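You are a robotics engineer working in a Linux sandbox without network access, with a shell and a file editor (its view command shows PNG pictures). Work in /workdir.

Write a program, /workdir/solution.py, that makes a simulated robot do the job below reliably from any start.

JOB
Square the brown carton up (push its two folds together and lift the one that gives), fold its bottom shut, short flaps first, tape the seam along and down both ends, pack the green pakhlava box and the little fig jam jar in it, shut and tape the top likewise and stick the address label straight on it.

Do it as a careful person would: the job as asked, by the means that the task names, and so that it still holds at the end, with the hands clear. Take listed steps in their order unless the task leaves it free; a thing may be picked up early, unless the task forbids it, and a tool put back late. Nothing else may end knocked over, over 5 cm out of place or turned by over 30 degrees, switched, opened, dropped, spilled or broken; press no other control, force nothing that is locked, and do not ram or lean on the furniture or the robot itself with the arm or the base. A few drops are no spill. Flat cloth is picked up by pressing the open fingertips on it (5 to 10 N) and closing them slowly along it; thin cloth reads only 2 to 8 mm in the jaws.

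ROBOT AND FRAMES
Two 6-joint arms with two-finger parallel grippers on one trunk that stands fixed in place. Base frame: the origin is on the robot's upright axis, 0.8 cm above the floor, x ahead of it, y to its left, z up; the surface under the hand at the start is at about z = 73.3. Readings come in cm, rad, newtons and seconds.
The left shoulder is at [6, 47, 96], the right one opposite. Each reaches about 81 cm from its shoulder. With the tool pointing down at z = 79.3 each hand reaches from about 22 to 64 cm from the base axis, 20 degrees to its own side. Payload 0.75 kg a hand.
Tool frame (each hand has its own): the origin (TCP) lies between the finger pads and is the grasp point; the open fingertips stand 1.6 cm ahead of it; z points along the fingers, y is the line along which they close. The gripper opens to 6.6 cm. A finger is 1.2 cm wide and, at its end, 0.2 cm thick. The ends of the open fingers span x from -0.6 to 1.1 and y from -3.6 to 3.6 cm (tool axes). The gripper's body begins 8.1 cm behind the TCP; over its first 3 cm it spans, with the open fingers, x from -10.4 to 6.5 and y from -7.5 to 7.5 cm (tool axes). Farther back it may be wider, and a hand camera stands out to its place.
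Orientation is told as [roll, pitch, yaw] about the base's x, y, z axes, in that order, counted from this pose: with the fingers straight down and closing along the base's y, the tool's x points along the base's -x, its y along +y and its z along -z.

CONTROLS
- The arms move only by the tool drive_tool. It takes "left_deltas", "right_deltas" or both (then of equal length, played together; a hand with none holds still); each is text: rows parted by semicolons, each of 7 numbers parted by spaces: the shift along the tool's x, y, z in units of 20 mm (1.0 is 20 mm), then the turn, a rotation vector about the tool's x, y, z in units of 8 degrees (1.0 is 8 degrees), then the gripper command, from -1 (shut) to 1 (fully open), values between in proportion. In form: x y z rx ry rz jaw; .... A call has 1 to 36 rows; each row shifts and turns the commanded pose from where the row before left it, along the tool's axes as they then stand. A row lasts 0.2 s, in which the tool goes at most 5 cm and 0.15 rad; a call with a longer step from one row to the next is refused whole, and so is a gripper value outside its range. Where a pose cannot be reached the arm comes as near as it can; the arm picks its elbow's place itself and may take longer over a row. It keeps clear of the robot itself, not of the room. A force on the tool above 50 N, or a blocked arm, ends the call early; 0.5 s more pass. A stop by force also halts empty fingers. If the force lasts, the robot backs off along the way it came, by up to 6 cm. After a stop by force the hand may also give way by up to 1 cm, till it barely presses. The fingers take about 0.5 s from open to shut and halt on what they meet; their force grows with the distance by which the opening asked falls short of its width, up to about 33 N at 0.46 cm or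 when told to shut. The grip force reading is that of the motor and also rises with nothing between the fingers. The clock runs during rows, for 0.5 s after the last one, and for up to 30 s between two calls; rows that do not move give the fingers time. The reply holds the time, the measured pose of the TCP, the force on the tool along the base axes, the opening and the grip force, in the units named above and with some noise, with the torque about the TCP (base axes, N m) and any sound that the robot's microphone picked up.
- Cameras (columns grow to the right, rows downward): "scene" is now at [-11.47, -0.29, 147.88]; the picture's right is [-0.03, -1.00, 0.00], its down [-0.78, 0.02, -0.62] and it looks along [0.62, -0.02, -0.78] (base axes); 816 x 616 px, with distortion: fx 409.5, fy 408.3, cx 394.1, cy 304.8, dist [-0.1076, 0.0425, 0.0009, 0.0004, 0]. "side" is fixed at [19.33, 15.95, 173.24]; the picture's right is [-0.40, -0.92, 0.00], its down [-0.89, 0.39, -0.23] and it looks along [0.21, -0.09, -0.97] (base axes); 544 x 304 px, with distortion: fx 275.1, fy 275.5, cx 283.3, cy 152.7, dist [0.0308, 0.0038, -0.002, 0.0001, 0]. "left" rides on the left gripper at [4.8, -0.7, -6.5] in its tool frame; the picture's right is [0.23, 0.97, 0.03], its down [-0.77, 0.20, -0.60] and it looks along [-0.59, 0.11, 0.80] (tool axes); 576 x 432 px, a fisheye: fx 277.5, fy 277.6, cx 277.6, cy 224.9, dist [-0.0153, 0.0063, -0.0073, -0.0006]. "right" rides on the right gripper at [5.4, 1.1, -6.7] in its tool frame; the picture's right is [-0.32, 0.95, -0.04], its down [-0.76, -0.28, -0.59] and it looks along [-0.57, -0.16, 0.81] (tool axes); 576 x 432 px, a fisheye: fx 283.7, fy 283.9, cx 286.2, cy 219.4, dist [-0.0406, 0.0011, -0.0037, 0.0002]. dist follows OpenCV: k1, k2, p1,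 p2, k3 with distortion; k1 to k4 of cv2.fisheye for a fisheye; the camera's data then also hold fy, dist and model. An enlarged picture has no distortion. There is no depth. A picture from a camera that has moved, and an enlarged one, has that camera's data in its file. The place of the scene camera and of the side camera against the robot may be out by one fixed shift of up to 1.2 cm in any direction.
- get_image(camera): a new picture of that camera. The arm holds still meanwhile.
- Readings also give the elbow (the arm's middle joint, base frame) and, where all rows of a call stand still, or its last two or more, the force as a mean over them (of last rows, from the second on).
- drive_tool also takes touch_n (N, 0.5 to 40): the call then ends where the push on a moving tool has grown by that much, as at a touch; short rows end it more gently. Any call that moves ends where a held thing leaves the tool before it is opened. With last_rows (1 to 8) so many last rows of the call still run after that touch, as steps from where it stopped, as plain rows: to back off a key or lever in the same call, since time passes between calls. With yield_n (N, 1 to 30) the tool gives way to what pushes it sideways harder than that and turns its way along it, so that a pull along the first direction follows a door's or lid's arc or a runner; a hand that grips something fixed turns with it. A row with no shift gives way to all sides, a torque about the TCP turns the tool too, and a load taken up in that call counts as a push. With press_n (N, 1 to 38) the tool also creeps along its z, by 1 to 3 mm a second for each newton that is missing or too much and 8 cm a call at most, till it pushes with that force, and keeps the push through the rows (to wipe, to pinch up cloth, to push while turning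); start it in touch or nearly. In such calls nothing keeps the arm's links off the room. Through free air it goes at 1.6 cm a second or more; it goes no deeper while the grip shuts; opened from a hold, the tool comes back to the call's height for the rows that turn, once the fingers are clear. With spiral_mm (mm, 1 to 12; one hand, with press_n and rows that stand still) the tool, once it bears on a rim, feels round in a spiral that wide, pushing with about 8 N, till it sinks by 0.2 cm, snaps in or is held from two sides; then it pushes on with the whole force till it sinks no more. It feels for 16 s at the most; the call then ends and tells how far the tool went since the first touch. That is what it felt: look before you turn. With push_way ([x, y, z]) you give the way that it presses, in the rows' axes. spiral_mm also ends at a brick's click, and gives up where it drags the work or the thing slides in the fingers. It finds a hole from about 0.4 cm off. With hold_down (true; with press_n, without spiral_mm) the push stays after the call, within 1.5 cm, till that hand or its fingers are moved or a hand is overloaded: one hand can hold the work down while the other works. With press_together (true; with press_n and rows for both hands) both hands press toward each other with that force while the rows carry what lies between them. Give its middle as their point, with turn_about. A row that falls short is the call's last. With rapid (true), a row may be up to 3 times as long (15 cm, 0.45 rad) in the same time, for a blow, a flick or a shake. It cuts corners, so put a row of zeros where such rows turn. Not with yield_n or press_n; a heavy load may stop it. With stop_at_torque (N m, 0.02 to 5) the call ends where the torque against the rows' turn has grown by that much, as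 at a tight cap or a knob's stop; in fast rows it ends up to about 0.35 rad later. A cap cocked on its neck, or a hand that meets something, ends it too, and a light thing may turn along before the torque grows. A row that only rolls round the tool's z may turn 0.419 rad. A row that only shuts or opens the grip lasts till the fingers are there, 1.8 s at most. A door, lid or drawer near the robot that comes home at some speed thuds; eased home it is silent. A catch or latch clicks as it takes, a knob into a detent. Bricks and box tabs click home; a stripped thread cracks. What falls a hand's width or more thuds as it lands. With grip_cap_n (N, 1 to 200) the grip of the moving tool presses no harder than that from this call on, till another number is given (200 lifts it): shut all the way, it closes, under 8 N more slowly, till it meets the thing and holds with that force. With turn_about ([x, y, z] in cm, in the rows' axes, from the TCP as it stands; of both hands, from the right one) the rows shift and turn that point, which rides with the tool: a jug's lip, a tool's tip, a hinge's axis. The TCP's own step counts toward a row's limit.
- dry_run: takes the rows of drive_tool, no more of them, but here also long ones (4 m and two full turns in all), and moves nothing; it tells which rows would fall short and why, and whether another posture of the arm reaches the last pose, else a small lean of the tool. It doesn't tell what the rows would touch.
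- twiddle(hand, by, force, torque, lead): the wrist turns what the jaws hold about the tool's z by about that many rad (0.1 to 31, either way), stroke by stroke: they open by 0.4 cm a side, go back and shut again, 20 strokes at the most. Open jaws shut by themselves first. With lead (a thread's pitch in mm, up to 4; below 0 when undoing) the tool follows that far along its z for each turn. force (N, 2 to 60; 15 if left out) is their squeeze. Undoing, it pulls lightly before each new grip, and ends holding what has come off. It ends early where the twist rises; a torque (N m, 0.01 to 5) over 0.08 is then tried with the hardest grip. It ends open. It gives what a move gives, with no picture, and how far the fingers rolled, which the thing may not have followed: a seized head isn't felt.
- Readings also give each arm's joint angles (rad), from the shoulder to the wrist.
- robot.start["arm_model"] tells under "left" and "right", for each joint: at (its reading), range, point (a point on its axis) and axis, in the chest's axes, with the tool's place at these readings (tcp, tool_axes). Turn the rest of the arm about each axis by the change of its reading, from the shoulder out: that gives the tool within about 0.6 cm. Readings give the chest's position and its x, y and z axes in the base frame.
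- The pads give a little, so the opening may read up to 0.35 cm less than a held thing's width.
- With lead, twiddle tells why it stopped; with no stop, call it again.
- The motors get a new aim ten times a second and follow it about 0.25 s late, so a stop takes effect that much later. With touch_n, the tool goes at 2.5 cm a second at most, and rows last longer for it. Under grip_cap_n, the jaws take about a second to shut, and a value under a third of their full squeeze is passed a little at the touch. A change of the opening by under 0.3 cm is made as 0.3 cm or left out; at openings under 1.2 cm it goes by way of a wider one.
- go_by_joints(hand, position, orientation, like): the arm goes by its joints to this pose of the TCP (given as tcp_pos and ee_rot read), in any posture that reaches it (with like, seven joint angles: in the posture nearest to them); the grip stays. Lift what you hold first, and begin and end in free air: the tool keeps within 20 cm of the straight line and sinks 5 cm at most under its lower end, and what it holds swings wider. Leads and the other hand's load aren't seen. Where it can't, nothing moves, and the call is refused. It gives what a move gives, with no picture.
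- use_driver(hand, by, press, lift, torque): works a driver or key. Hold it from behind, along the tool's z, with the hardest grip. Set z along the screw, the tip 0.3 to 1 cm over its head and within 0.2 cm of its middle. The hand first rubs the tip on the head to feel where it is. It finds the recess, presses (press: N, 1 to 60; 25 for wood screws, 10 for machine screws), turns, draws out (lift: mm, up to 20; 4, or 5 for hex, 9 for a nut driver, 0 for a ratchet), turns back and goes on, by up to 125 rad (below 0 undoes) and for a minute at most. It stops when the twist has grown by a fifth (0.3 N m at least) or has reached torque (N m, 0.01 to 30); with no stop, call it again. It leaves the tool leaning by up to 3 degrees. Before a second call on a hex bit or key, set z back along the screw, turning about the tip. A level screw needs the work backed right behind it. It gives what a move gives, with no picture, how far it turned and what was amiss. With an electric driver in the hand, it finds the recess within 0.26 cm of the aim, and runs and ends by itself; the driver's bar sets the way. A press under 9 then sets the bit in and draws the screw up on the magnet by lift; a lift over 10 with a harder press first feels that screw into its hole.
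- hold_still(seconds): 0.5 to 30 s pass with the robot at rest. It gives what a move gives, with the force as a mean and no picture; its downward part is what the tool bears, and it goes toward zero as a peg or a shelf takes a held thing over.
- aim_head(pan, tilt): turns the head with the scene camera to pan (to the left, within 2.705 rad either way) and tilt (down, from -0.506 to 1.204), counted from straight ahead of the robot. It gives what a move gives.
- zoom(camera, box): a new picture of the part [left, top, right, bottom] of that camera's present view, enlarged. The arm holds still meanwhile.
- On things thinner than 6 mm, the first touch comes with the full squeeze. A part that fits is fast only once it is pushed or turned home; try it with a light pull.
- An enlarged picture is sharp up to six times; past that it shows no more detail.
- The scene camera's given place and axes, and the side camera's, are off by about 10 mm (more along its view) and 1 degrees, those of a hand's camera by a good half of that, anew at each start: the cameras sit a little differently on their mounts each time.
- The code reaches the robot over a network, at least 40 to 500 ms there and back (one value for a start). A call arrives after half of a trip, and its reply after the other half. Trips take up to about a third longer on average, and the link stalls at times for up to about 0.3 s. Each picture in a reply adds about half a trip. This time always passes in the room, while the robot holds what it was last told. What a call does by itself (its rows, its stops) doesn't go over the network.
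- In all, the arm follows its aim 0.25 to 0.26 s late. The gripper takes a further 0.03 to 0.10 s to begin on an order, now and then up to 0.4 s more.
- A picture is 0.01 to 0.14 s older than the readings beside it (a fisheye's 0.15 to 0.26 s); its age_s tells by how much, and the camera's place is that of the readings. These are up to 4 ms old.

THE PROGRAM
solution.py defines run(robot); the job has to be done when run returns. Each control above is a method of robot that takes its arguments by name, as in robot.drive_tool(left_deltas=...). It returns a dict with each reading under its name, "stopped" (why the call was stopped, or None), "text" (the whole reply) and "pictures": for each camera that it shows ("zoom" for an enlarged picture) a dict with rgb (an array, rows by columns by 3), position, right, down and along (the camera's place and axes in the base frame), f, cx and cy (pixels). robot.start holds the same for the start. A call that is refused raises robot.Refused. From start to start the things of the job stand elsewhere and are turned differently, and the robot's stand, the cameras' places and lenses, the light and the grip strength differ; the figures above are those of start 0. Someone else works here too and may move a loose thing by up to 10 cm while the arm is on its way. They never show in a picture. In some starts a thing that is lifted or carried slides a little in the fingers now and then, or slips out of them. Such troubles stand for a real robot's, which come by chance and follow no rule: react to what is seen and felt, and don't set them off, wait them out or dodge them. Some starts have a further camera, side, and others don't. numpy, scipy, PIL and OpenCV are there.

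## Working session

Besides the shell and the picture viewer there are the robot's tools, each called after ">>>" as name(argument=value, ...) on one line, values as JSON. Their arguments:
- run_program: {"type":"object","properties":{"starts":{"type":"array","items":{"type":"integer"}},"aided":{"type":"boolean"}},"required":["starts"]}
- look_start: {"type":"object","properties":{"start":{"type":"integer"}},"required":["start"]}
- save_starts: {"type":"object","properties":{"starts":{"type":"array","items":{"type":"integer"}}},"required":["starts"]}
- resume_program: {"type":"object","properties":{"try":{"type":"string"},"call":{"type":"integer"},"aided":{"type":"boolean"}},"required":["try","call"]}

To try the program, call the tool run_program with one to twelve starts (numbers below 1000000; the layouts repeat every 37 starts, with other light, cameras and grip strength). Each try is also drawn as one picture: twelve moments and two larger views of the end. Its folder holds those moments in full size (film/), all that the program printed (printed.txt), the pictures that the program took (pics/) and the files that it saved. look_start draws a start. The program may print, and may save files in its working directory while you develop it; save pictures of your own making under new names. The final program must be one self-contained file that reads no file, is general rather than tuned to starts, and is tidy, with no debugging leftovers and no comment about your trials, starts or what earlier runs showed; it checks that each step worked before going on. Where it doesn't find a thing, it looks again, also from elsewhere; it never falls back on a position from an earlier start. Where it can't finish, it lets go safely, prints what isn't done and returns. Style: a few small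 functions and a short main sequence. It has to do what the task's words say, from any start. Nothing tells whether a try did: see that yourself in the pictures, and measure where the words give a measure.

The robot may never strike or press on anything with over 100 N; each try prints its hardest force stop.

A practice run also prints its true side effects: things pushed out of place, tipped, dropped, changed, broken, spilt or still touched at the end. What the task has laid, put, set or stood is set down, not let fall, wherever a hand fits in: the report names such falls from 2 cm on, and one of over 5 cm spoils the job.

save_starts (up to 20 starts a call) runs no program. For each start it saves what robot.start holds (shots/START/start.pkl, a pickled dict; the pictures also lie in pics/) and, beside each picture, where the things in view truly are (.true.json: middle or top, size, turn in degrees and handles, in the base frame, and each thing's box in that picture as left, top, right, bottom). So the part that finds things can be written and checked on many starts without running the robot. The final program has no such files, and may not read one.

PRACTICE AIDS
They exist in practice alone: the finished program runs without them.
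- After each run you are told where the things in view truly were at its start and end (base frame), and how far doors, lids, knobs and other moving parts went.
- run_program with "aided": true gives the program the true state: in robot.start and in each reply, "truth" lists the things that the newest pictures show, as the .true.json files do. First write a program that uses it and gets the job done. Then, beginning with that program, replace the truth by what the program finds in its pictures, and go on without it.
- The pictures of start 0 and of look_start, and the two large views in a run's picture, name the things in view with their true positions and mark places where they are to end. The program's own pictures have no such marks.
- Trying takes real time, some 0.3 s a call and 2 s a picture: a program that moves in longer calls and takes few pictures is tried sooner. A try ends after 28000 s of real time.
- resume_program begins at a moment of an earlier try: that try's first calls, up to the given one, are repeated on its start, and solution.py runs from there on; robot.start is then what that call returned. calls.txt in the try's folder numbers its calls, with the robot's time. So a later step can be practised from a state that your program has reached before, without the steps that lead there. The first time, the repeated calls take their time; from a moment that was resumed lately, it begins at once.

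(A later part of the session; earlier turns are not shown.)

```bash
cd /workdir && wc -l src/*.py && cat src/a_geometry.py src/b_arms.py
```

```text
  189 src/a_geometry.py
  250 src/b_arms.py
   94 src/c_things.py
  371 src/d_vision.py
  853 src/e_steps.py
  135 src/z_dev.py
 1892 total
"""Erects, packs, tapes and labels a carton with two arms.

Lengths are in cm, angles in degrees, forces in newtons; poses are 4 x 4 matrices, alone or stacked.
A hand's pose is that of the point between its fingertips. A carton's frame has x along its
length, from the left hand's end to the right hand's, y away from the robot and z up.
"""
from collections import namedtuple
from contextlib import suppress

import cv2
import numpy as np
from numpy.linalg import inv, norm
from scipy.optimize import differential_evolution, least_squares, lsq_linear
from scipy.spatial.transform import Rotation


class Trouble(Exception):
    """A step did not come out as it should."""


class OutOfReach(Trouble):
    """An arm could not take a pose."""


# ------------------------------------------------------------------ geometry

X, Y, Z = range(3)


def sin(angle):
    return np.sin(np.radians(angle))


def cos(angle):
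    return np.cos(np.radians(angle))


def atan(y, x):
    return np.degrees(np.arctan2(y, x))


def wrap(angle, period=360):
    return (angle + period / 2) % period - period / 2


def shift(x=0.0, y=0.0, z=0.0):
    offset = np.stack(np.broadcast_arrays(x, y, z), -1)
    frame = np.tile(np.eye(4), offset.shape[:-1] + (1, 1))
    frame[..., :3, 3] = offset
    return frame


def spin(axis, angle):
    frame, i, j = np.tile(np.eye(4), np.shape(angle) + (1, 1)), (axis + 1) % 3, (axis + 2) % 3
    frame[..., i, i] = frame[..., j, j] = cos(angle)
    frame[..., j, i], frame[..., i, j] = sin(angle), -sin(angle)
    return frame


def spot(x, y, z, yaw):
    return shift(x, y, z) @ spin(Z, yaw)


def aim(x, y, z, bearing, dip, roll=0):
    """A hand at (x, y, z) that points along the bearing and down by dip, its camera underneath."""
    return spot(x, y, z, bearing) @ spin(Y, 90 + np.asarray(dip)) @ spin(Z, roll)


def place(frame):
    return frame[..., :3, 3]


def yaw_of(frame):
    return atan(frame[..., 1, 0], frame[..., 0, 0])


def carried(frame, points):
    return np.asarray(points, float) @ np.swapaxes(frame[..., :3, :3], -1, -2) + frame[..., None, :3, 3]


def difference(goal, frame):
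    """Shift and rotation vector, in base axes, that take frame to goal."""
    turn = Rotation.from_matrix(goal[..., :3, :3] @ np.swapaxes(frame[..., :3, :3], -1, -2))
    return np.concatenate([place(goal) - place(frame), turn.as_rotvec(degrees=True)], -1)


def moved(frame, step):
    result = shift(*step[:3]) @ frame
    result[:3, :3] = Rotation.from_rotvec(step[3:], degrees=True).as_matrix() @ frame[:3, :3]
    return result


def grid(*axes):
    return [values.ravel() for values in np.meshgrid(*axes)]


def corners(size):
    return np.column_stack(grid((-0.5, 0.5), (-0.5, 0.5), (0, 1))) * size


def drum(radius, bottom, top):
    angles, heights = grid(np.arange(0, 360, 15), (bottom, top))
    return np.column_stack([radius * cos(angles), radius * sin(angles), heights])


Block = namedtuple("Block", "frame size")  # stands on its frame's origin


def clearance(balls, blocks):
    """The least gap between balls (x, y, z, radius) and blocks."""
    least = np.full(balls.shape[:-2], np.inf)
    for frame, size in blocks:
        beyond = abs(carried(inv(frame @ shift(z=size[2] / 2)), balls[..., :3])) - np.divide(size, 2)
        gaps = norm(np.maximum(beyond, 0), axis=-1) + np.minimum(beyond.max(-1), 0) - balls[..., 3]
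        least = np.minimum(least, gaps.min(-1))
    return least


def balls_at(frame, balls):
    centres = carried(frame, balls[:, :3])
    return np.concatenate([centres, np.broadcast_to(balls[:, 3:], centres.shape[:-1] + (1,))], -1)


# ------------------------------------------------------------------ the arms' build

HANDS = LEFT, RIGHT = "left", "right"
SIDES = {LEFT: 1, RIGHT: -1}
SHOULDER = {LEFT: shift(6, 47, 96), RIGHT: shift(6, -47, 96)}
JOINT_SIGNS = {LEFT: np.array([-1, 1, 1, -1, 1, -1]), RIGHT: np.ones(6)}
LOWEST, HIGHEST = np.array([[-165, -95, 40, -166, -97, -166], [165, 62, 168, 166, 118, 166]])
STRIDE = 8  # the most that a joint turns in one row
UPPER_ARM, ELBOW_OFFSET, FOREARM = 30, 5.955, 30
WRIST_TO_TIPS, TIPS_TO_TCP = shift(0.35, 0, 21.52), shift(-0.35, 0, -1.55)
STIFFNESS = np.radians([70, 265, 227, 78, 45, 10.4])  # N m for each degree
SAG = np.array([0, 0.15, 0.155, 0.57, 0.29, 0])  # degrees for each N m of weight
FRICTION = np.array([0.115, 0.17, 0.17, 0.115, 0.23, 0.14])
LOAD_FRICTION = np.array([0, 0.08, 0.08, 0.23, 0, 0])
PLATFORM = Block(shift(-12), (60, 140, 83.3))
BODY = [Block(shift(6, 47), (20, 20, 100)), Block(shift(6, -47), (20, 20, 100)), Block(shift(-18), (20, 30, 160))]
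HAND_BALLS = np.array(
    [(x, y, -10, 1.3) for x in (-1.2, 0.6) for y in (-6.2, -3.7, -1.2, 1.2, 3.7, 6.2)]
    + [(5, 0, -9.6, 1.1), (-8.5, 0, -13.6, 2.9), (-1.3, 0, -13, 2.9), (-0.3, 0, -17, 3), (-0.3, 0, -21.5, 3.4)])


def hand_balls(jaw):
    fingers = [(0, side * (jaw / 2 + 0.2 * radius), -depth, radius)
               for side in (-1, 1) for depth, radius in ((0.5, 0.5), (2, 1), (4, 1.7), (6.5, 2.4))]
    return np.vstack([fingers, HAND_BALLS])


def links(hand, joints):
    """The frames of the elbow, the wrist and the fingertips."""
    q = np.moveaxis(joints, -1, 0)
    elbow = SHOULDER[hand] @ spin(Z, q[0]) @ spin(Y, q[1]) @ shift(ELBOW_OFFSET, 0, UPPER_ARM)
    wrist = elbow @ spin(Y, q[2]) @ shift(z=FOREARM)
    return elbow, wrist, wrist @ spin(Z, q[3]) @ spin(Y, q[4]) @ spin(Z, q[5]) @ WRIST_TO_TIPS


def postures(hand, pose):
    """Both sets of joint angles for a pose, and the room that each has to spare, roughly in cm."""
    x, y, z = np.moveaxis(place(inv(SHOULDER[hand]) @ pose @ inv(WRIST_TO_TIPS)), -1, 0)
    upper, kink, span = np.hypot(UPPER_ARM, ELBOW_OFFSET), atan(ELBOW_OFFSET, UPPER_ARM), norm([x, y, z], axis=0)
    bend = np.degrees(np.arccos(np.clip((span ** 2 - upper ** 2 - FOREARM ** 2) / (2 * upper * FOREARM), -1, 1)))
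    lean = atan(np.hypot(x, y), z) - atan(FOREARM * sin(bend), upper + FOREARM * cos(bend))
    w = spin(Y, -lean - bend) @ spin(Z, -atan(y, x)) @ pose
    one = np.stack([atan(y, x), lean - kink, bend + kink, atan(w[..., 1, 2], w[..., 0, 2]),
                    atan(norm(w[..., :2, 2], axis=-1), w[..., 2, 2]), atan(w[..., 2, 1], -w[..., 2, 0])], -1)
    both = np.stack([one, wrap(one * [1, 1, 1, 1, -1, 1] + [0, 0, 0, 180, 0, 180])])
    room = np.minimum(both - LOWEST, HIGHEST - both)[..., [1, 3, 4, 5]].min(-1) / 2
    return both, np.minimum(room, np.minimum(59 - span, span - 16))


def jacobian(hand, joints, point=np.eye(4)):
    poses = links(hand, joints + 0.01 * np.eye(7, 6))[2] @ point
    return poses[6], difference(poses[:6], poses[6]).T / 0.01


def past_straight_wrist(before, after):
    """The least change to the joints by which a row has the wrist straight neither halfway nor at its end."""
    bend = next(bend for bend in (0, 0.4, -0.4, 0.8, -0.8, 1.3, -1.3) if min(abs(after[4] + bend), abs(before[4] + after[4] + bend) / 2) > 0.39)
    return bend * np.eye(6)[4]


def weight_torques(hand, joints, load):
    elbow, wrist, tips = (place(frame)[:, 2] for frame in links(hand, joints + 0.01 * np.eye(7, 6)))
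    energy = 0.0981 * (0.7 * elbow + 0.92 * wrist + (0.28 + load) * tips)
    return (energy[:6] - energy[6]) / np.radians(0.01)


# ------------------------------------------------------------------ moving the arms

Way = namedtuple("Way", "poses jaw push", defaults=(None, 0))  # jaw: opening; push: force in base axes
Load = namedtuple("Load", "name thing grip mass balls nose", defaults=[np.eye(4)])  # grip, nose: in the thing's frame
NO_LOAD = Load(None, None, np.eye(4), 0, np.empty((0, 4)))
ROW_TIME, ROWS_PER_CALL, WIDE_OPEN = 0.2, 36, 6.6


class Arm:
    """One arm: what it was last told, and how to tell it more."""

    def __init__(self, hand, reply):
        self.hand, self.load = hand, NO_LOAD
        self.zeros = np.zeros(6)  # what the joints' readings are out by
        self.read(reply)
        self.jaw = self.opening
        self.start_anew()

    def read(self, reply):
        self.measured = np.degrees(np.delete(reply[f"{self.hand}_joint angles"], 2)) * JOINT_SIGNS[self.hand] + self.zeros
        self.at = links(self.hand, self.measured)[2]
        self.opening, self.force = reply[f"{self.hand}_gripper_width"], reply[f"{self.hand}_ft_force"]

    @property
    def nose(self):
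        """Where the hand, or what it holds, meets the work; in the hand's frame."""
        return inv(self.load.grip) @ self.load.nose

    @property
    def lost_load(self):
        return self.load.mass and self.opening < 1

    def tcp(self, joints):
        """The pose that the robot reads at these joint angles."""
        return links(self.hand, joints - self.zeros)[2] @ TIPS_TO_TCP

    def start_anew(self, lead=0):
        self.pose, self.joints, self.lead, self.sent = self.at, self.measured, lead, self.tcp(self.measured + lead)
        self.push, self.trend, self.adrift = np.zeros(3), np.zeros(6), True

    def balls(self, joints, jaw):
        _, wrist, tips = links(self.hand, joints)
        forearm = np.array([(0, 0, -depth, 4) for depth in range(5, 31, 5)])
        return np.concatenate([balls_at(tips, hand_balls(jaw)), balls_at(wrist, forearm),
                               balls_at(tips @ inv(self.load.grip), self.load.balls)], -2)

    def follow(self, pose, before):
        """Joint angles within a stride of those before. Where these can't give the pose, the hand leans about its nose."""
        lowest = LOWEST + np.array([0, 0, 20, 0, 0, 0]) * self.load.mass  # a loaded arm should not stretch
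        weights, joints = np.array([1, 1, 1, 0.07, 0.07, 0.07]), np.clip(before, lowest, HIGHEST)
        bounds = np.clip([joints - STRIDE, joints + STRIDE], lowest, HIGHEST)
        for _ in range(3):
            now, slopes = jacobian(self.hand, joints, self.nose)
            terms = np.vstack([slopes * weights[:, None], 0.003 * np.eye(6)])
            wanted = np.concatenate([difference(pose @ self.nose, now) * weights, 0.003 * (before - joints)])
            joints = joints + lsq_linear(terms, wanted, bounds - joints, "bvls").x
        return joints

    def row(self, joints, jaw, push):
        """The row that leads to these joint angles, allowing for sag, friction and the wanted push."""
        self.trend, before = np.clip(self.trend + (joints - self.joints) / 0.17, -1, 1), self.joints + self.lead
        self.joints, self.jaw, self.push = joints, jaw, push
        self.pose, slopes = links(self.hand, joints)[2], jacobian(self.hand, joints, self.nose)[1]
        weight = weight_torques(self.hand, joints, self.load.mass)
        lead = weight * SAG + self.trend * (FRICTION + abs(weight) * LOAD_FRICTION)
        lead += np.degrees(push @ slopes[:3]) / 100 / STIFFNESS
        self.lead = lead + past_straight_wrist(before - self.zeros, joints + lead - self.zeros)
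        step = difference(inv(self.sent) @ self.tcp(joints + self.lead), np.eye(4))
        step = np.round(step / max(1, norm(step[:3]) / 4.9, norm(step[3:]) / 8.5), 3)
        self.sent = self.sent @ moved(np.eye(4), step)
        return " ".join(f"{value:.6f}" for value in (*step[:3] / 2, *step[3:] / 8, np.clip(2 * jaw / WIDE_OPEN - 1, -1, 1)))

    def posture_for(self, poses):
        """Joint angles for the first of the poses from which the others are followed best."""
        between = [moved(a, part * difference(b, a)) for a, b in zip(poses, poses[1:]) for part in np.arange(0, 1, 0.2)]
        both, room = postures(self.hand, np.array([*between, poses[-1]]))
        turning = abs(np.diff(both, axis=1)).sum((1, 2)) + abs(both[:, 0] - self.joints).sum(1) / 2
        joints = both[np.argmin(turning + abs(both[:, 0, [3, 5]]).sum(1) - 400 * np.minimum(room, 0).mean(1)), 0]
        for _ in range(3):
            joints = self.follow(poses[0], joints)
        return joints

    def route(self, goal, jaw, blocks, other):
        """A path of joint angles to the goal, straight or by one waypoint, clear of blocks and the other arm."""
        spread = np.linspace(0, 1, 300)[:, None] ** 0.5 * [25, 25, 25, 50, 40, 50]
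        vias = (self.joints + goal) / 2 + np.random.default_rng(0).normal(size=spread.shape) * spread
        best = None
        for batch in np.split(np.clip(vias, LOWEST, HIGHEST), [1, 60, 120, 180, 240]):
            paths = np.concatenate([np.linspace(self.joints, batch, 16)[:-1], np.linspace(batch, goal, 16)])
            balls = self.balls(paths, jaw)
            gaps = np.minimum(clearance(balls, blocks), gap_between(balls, other))
            gone, left = (norm(balls - balls[end], axis=-1).max(-1) for end in (0, -1))
            wanted = np.minimum(3, np.minimum(gaps[0] + gone / 8, gaps[-1] + left / 8) - 0.5)
            lack = np.maximum(wanted - gaps, 0).max(0)
            costs = 300 * lack + norm(np.diff(balls, axis=0), axis=-1).max(-1).sum(0)
            pick = costs.argmin()
            if best is None or costs[pick] < best[0]:
                best = costs[pick], lack[pick], paths[:, pick]
            if best[1] < 0.1:
                break
        if best[1] > 2:
            raise Trouble(f"the {self.hand} arm finds no free way")
        return best[2]

    def paced(self, path):
        """The path at one set of joint angles for each row."""
        poses = links(self.hand, path)[2]
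        steps = difference(poses[1:], poses[:-1])
        rows = np.max([abs(np.diff(path, axis=0)).max(1) / STRIDE, norm(steps[:, :3], axis=1) / 4,
                       norm(steps[:, 3:], axis=1) / 7.5], 0) * (1.4 if self.load.name else 1)
        clock = np.cumsum([0, *rows])
        ticks = np.linspace(0, clock[-1], int(clock[-1]) + 2)[1:]
        return np.column_stack([np.interp(ticks, clock, joint) for joint in path.T])


def gap_between(balls, others):
    a, b = balls[..., :, None, :], others[..., None, :, :]
    return (norm(a[..., :3] - b[..., :3], axis=-1) - a[..., 3] - b[..., 3]).min((-1, -2))


def padded(values, length):
    return [values[min(i, len(values) - 1)] for i in range(length)]


class Arms(dict):
    """Both arms, by hand."""

    def __init__(self, robot):
        super().__init__({hand: Arm(hand, robot.start) for hand in HANDS})
        self.robot, self.snaps = robot, 0  # snaps: how often that sound was heard

    def call(self, control, **arguments):
        reply = getattr(self.robot, control)(**arguments)
        self.snaps += "snap" in reply["text"]
        halted = reply["stopped"] or "out of reach" in reply["text"]
        for arm in self.values():
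            arm.read(reply)
            if halted:
                arm.start_anew(0 if reply["stopped"] else arm.lead)
        if halted:
            raise Trouble(reply["stopped"]) if reply["stopped"] else OutOfReach("a pose was out of reach")
        if any(arm.lost_load for arm in self.values()):
            raise Trouble("something slipped out of the fingers")

    def play(self, tracks, **options):
        length = max(map(len, tracks.values()))
        for first in range(0, length, ROWS_PER_CALL):
            rows = {f"{hand}_deltas": ";".join(self[hand].row(*state) for state in padded(track, length)[first:][:ROWS_PER_CALL])
                    for hand, track in tracks.items()}
            self.call("drive_tool", **rows, **options)

    def spaced(self, ways, speed):
        """For each row along the ways, each hand's pose, opening and push."""
        stops = {}
        for hand, way in ways.items():
            arm, poses = self[hand], np.reshape(way.poses, (-1, 4, 4))
            jaws = np.broadcast_to(arm.jaw if way.jaw is None else way.jaw, len(poses))
            stops[hand] = [(arm.pose, arm.jaw, arm.push), *zip(poses, jaws, np.broadcast_to(way.push, (len(poses), 3)))]
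        length = max(map(len, stops.values()))
        for i in range(length - 1):
            legs = {hand: padded(stops[hand], length)[i:i + 2] for hand in ways}
            steps = {hand: difference(end[0], begin[0]) for hand, (begin, end) in legs.items()}
            seconds = max(max(norm(step[:3]) / speed, norm(step[3:]) / min(5 * speed, 34)) for step in steps.values())
            for part in np.linspace(0, 1, int(seconds / ROW_TIME) + 2)[1:]:
                yield {hand: (moved(begin[0], part * steps[hand]), *(a + part * (b - a) for a, b in zip(begin[1:], end[1:])))
                       for hand, (begin, end) in legs.items()}

    def glide(self, ways, speed=8):
        """Moves the hands in step and in straight lines through the poses of their ways."""
        joints = {hand: self[hand].follow(self[hand].pose, self[hand].measured) for hand in ways}
        tracks = {hand: [] for hand in ways}
        for goals in self.spaced(ways, speed):
            for _ in range(20):
                before = dict(joints)
                for hand, (pose, jaw, push) in goals.items():
                    joints[hand] = self[hand].follow(pose, before[hand])
                    tracks[hand].append((joints[hand], jaw, push))
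                if all(abs(joints[hand] - before[hand]).max() < STRIDE - 0.01 for hand in ways):
                    break
            for hand in ways:
                if norm(place((links(hand, joints[hand])[2] - goals[hand][0]) @ self[hand].nose)) > 1:
                    raise OutOfReach(f"the work is out of the {hand} hand's reach")
        self.play(tracks)

    def move(self, hand, poses, jaw=None, push=0, speed=8):
        self.glide({hand: Way(poses, jaw, push)}, speed)

    def insist(self, ways):
        """Goes pose by pose against a resistance, each time aiming farther by what was missing."""
        leads = {hand: place(self[hand].pose - self[hand].at) for hand in ways}
        for i in range(max(len(way.poses) for way in ways.values())):
            goals = {hand: way.poses[min(i, len(way.poses) - 1)] for hand, way in ways.items()}
            self.glide({hand: Way(shift(*leads[hand]) @ goals[hand]) for hand in ways}, speed=5)
            for hand in ways:
                if place(self[hand].at - self[hand].pose)[Z] > 2.1:
                    raise Trouble(f"something jams under the {hand} hand")
                lead = leads[hand] + place(goals[hand] - self[hand].at)
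                leads[hand] = lead / max(1, norm(lead) / 4)

    def travel(self, ways, blocks):
        """Takes the hands through free air to the first poses of their ways."""
        standing = {hand: arm.balls(arm.joints, arm.jaw) for hand, arm in self.items()}
        tracks = {}
        for hand, way in ways.items():
            arm, other = self[hand], RIGHT if hand == LEFT else LEFT
            jaw = arm.jaw if way.jaw is None else way.jaw
            goal = arm.posture_for(np.reshape(way.poses, (-1, 4, 4)))
            path = arm.paced(arm.route(goal, max(jaw, arm.jaw), blocks, standing[other]))
            tracks[hand] = [(joints, width, np.zeros(3)) for joints, width in zip(path, np.linspace(arm.jaw, jaw, len(path) + 1)[1:])]
            standing[hand] = arm.balls(goal, jaw)
        length = max(map(len, tracks.values()))
        sweeps = [self[hand].balls(np.array([state[0] for state in padded(track, length)]), WIDE_OPEN) for hand, track in tracks.items()]
        together = len(sweeps) == 1 or gap_between(*sweeps).min() > 2
        for group in [tracks] if together else [dict([item]) for item in tracks.items()]:
            self.sweep(group)
        for hand in ways:
            if self[hand].adrift or abs(self[hand].measured - self[hand].joints).max() > 60 or norm(place(self[hand].pose - self[hand].at)) > 1:
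                self.settle(self[hand])

    def sweep(self, tracks):
        """Plays tracks through free air. Rows may fail where a wrist is straight; that place is passed by the joints."""
        try:
            self.play(tracks)
        except OutOfReach:
            hand, track = max(tracks.items(), key=lambda item: len(item[1]))
            reached = norm(difference(links(hand, np.array([state[0] for state in track]))[2], self[hand].at), axis=1).argmin()
            tracks = {hand: track[reached + 2:] or track[-1:] for hand, track in tracks.items()}
            for hand, track in tracks.items():
                self[hand].row(*track[0])
                self.settle(self[hand])
            self.play(tracks)

    def settle(self, arm):
        """In free air: gives the robot the arm's pose and posture outright, for the rows to count from."""
        arm.sent, arm.lead, arm.adrift = arm.tcp(arm.joints), 0, False
        angles = Rotation.from_matrix((arm.sent @ spin(Y, 180))[:3, :3]).as_euler("xyz")
        self.call("go_by_joints", hand=arm.hand, position=place(arm.sent).tolist(), orientation=angles.tolist(),
                  like=np.insert(np.radians(arm.joints) * JOINT_SIGNS[arm.hand], 2, 0).tolist())
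        self.move(arm.hand, arm.pose)

    def grip(self, hand, jaw, force=200):
        """Opens or shuts the fingers and returns the opening that they come to."""
        arm = self[hand]
        self.play({hand: [(arm.joints, jaw, arm.push)] * 3}, grip_cap_n=force)
        return arm.opening

    def wait(self, seconds):
        self.call("hold_still", seconds=seconds)
```

```bash
cd /workdir && cat src/c_things.py; cat ed.py; cat build.py
```

```text
# ------------------------------------------------------------------ the things of the job

BOX, JAR, GUN, LABEL, CARTON = "green pakhlava box", "little fig jam jar", "red tape gun", "address label", "brown carton"
SIZES = {BOX: (12, 5.5, 3.35), JAR: (4.5, 4.5, 5), GUN: (30.7, 12.5, 5.8), LABEL: (7.6, 11.4, 0)}  # the jar's is its lid's width
LONG, SHORT, WALL, FLAP, CARD = 22, 15, 10.1, 7.7, 0.4  # the carton's inner sizes
END, SIDE = LONG / 2 + CARD, SHORT / 2 + CARD
FOLD, BRIM = (LONG + SHORT) / 2, WALL / 2 + FLAP  # half its length and width when flat
BOTTOM_NEAR, BOTTOM_UP, TOP_NEAR, TOP_UP = range(1, 5)  # the carton's stances, a quarter turn apart
MIDDLE_HEIGHT = {BOTTOM_NEAR: SIDE, BOTTOM_UP: BRIM + 0.1, TOP_NEAR: SIDE, TOP_UP: WALL / 2 + 0.2}
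BOTTOM, TOP = range(2)
SHORT_FLAPS, LONG_FLAPS = slice(0, 2), slice(2, 4)  # of an end's left, right, far and near flap
ROLLER = shift(14.15, -5.05, 2.9)  # in the frame of the gun as it lies, x from its handle forward
GUN_PARTS = [Block(shift(-8.9, -1.75), (13, 2.4, 4.7)), Block(shift(3.55, 0.65), (11, 7.5, 5.8)),
             Block(shift(3.55, 0.65), (7.5, 11, 5.8)), Block(shift(12, -3.5), (7, 6, 5.8))]
GUN_BALLS = np.array([(-13.5, -1.75, 2.9, 2.2), (-9.5, -1.75, 2.9, 2.2), (13.5, -4.3, 2.9, 2.9)]
                     + [(3.55 + 3 * cos(angle), 0.65 + 3 * sin(angle), 2.9, 2.9) for angle in range(0, 360, 60)])
# The red handle and hub, then the roll and the roller with the blade.
GUN_OUTLINE = [corners((12.7, 1.9, 3.2)) + (-8.95, -1.8, 1.3), drum(3.7, 5.3, 5.4) + (3.55, 0.65, 0),
               drum(5.5, 0.5, 5.3) + (3.55, 0.65, 0), np.vstack([drum(1.2, 0.5, 5.3) + (14.15, -5.05, 0), drum(0.1, 0.5, 5.3) + (12.5, -2.7, 0)])]
GUN_PLATE = [(-4, -3.6, 0), (-4, 2.1, 0), (6.6, 2, 0), (14.6, -5.1, 0), (13.9, -6.1, 0)]
# How the gun may come to rest after a fall, from a frame on the table under it.
ON_PLATE, ON_EDGE, UPSIDE_DOWN = shift(z=[0, 4.4, 5.55]) @ spin(Y, [0, -6.5, -4]) @ spin(X, [0, 90, 180])
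FEEDER = Block(shift(0, 2.6, -7.5), (12, 11.8, 7.5))  # in the frame of the label
FEEDER_OUTLINE = corners((11.7, 10.8, 7.5)) + (0, 3, -7.5)


def carton_parts(stance, angle, flaps):
    """The corners of the carton's body and of each flap, from the table under its middle; angle is that between its walls."""
    lean, depth = SHORT / 2 * cos(angle), SHORT / 2 * sin(angle)
    middle = shift(z=depth + CARD if stance % 2 else MIDDLE_HEIGHT[stance]) @ spin(X, -90 * stance)
    walls = middle @ spot([-LONG / 2, LONG / 2, -lean, lean], [0, 0, depth, -depth], 0, [270 - angle, 90 - angle, 90, -90])
    sheets = np.array([corners((CARD, width, 1)) + (CARD / 2, 0, 0) for width in (SHORT, SHORT, LONG, LONG)])
    parts = [np.vstack(carried(walls, (sheets - (0, 0, 0.5)) * (1, 1, WALL)))]
    for end, angles in ((-1, flaps[BOTTOM, [0, 1, 3, 2]]), (1, flaps[TOP])):
        hinges = walls @ shift(z=end * (WALL / 2 - np.array([CARD, CARD, 0, 0]))) @ spin(Y, -end * angles)
        parts += list(carried(hinges, sheets * (1, 0.96, end * FLAP)))
    return parts


class Job:
    """The robot and all that is known of the work."""

    def __init__(self, robot):
        self.robot, self.arms = robot, Arms(robot)
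        self.table = 74  # to within a cm or two, until it is measured
        self.grey = self.edge = None  # the table's colour and near edge
        self.lens, self.mount = None, np.eye(4)  # the scene camera, and its true place against the stated one
        self.things, self.limits = {}, []
        self.carton, self.stance, self.angle, self.flaps = None, BOTTOM_NEAR, 2, np.zeros((2, 4))
        self.work_spot = self.pack_spot = None
        self.gun_places = []  # where it was found, then where it was laid aside
        self.failures = 0  # of the present step

    @property
    def rim(self):
        """The carton's frame at the upper edge of its walls."""
        return self.carton @ shift(z=MIDDLE_HEIGHT[self.stance] + WALL / 2)

    @property
    def flat(self):
        """The frame that the lying carton would have if it sank flat."""
        return self.carton @ shift(SHORT / 2 * (1 - cos(self.angle)))

    @property
    def upper_end(self):
        return TOP if self.stance == TOP_UP else BOTTOM

    @property
    def upper_flaps(self):
        return self.flaps[self.upper_end]

    def note(self, name, frame):
        self.things[name] = self.things[name]._replace(frame=frame)

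    def blocks(self, *names):
        found = []
        for name in names:
            if name == CARTON and self.carton is not None:
                extent = abs(np.vstack(carton_parts(self.stance, self.angle, self.flaps))).max(0)
                found.append(Block(self.carton, extent * (2, 2, 1)))
            elif name in self.things:
                thing = self.things[name]
                parts = {GUN: GUN_PARTS, LABEL: [FEEDER, Block(shift(), thing.size)]}.get(name, [Block(shift(), thing.size)])
                found += [Block(thing.frame @ part.frame, part.size) for part in parts]
        return found

    def travel(self, ways):
        room = [Block(shift(), (300, 300, self.table)), PLATFORM, *BODY, *self.limits]
        self.arms.travel(ways, room + self.blocks(CARTON, *self.things))

    def park(self, *hands):
        self.travel({hand: Way(aim(42, 34 * SIDES[hand] - 4, self.table + 32, -20 * SIDES[hand], 45)) for hand in hands or HANDS})


"""helper: from ed import sub; sub(file, old, new)"""
import glob
def sub(old,new,f=None):
    fs=[x for x in (glob.glob('/workdir/src/*.py') if f is None else [f]) if old in open(x).read()]
    assert len(fs)==1 and open(fs[0]).read().count(old)==1,(fs,old[:70])
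    s=open(fs[0]).read(); open(fs[0],'w').write(s.replace(old,new))
def fun(name,new):
    """replace a top-level function"""
    import re
    for f in sorted(glob.glob('/workdir/src/[a-y]_*.py')):
        s=open(f).read(); m=re.search(r'^def %s\(.*?(?=^\S|\Z)'%name,s,re.S|re.M)
        if m: open(f,'w').write(s[:m.start()]+(new.strip('\n')+'\n\n\n' if new.strip() else '')+s[m.end():]); return
    raise KeyError(name)
"""build.py [final] | [fake] [until=STEP] [from=RUN:STEP]"""
import sys,glob,pickle
a=dict((x.split('=')+[''])[:2] for x in sys.argv[1:])
src=''.join(open(f).read() for f in sorted(glob.glob('/workdir/src/[a-y]_*.py')))
if 'final' not in a:
    res,frm,n=None,None,0
    if 'from' in a:
        run,frm=a['from'].split(':'); d=glob.glob(f'/workdir/runs/{run}*')[0]; n,s=pickle.load(open(f'{d}/at_{frm}.pkl','rb'))
        if 'rec' in a:
            f=open(f'{d}/rec.pkl','rb')
            while n<int(a['rec']): r=pickle.load(f); n,s=r['n'],r['state']
        res=pickle.dumps(s); print('resume',d.split('/')[-1],'call',n)
    src+=f"\nFAKE={'fake' in a}; UNTIL={a.get('until')!r}; FROM={frm!r}; CALL0={n}; OPT={a!r}\nRESUME={res!r}\n"+open('/workdir/src/z_dev.py').read()+(open('/workdir/'+a['x']).read() if 'x' in a else '')
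open('/tmp/fake_solution.py' if 'fake' in a else '/workdir/solution.py','w').write(src)
```

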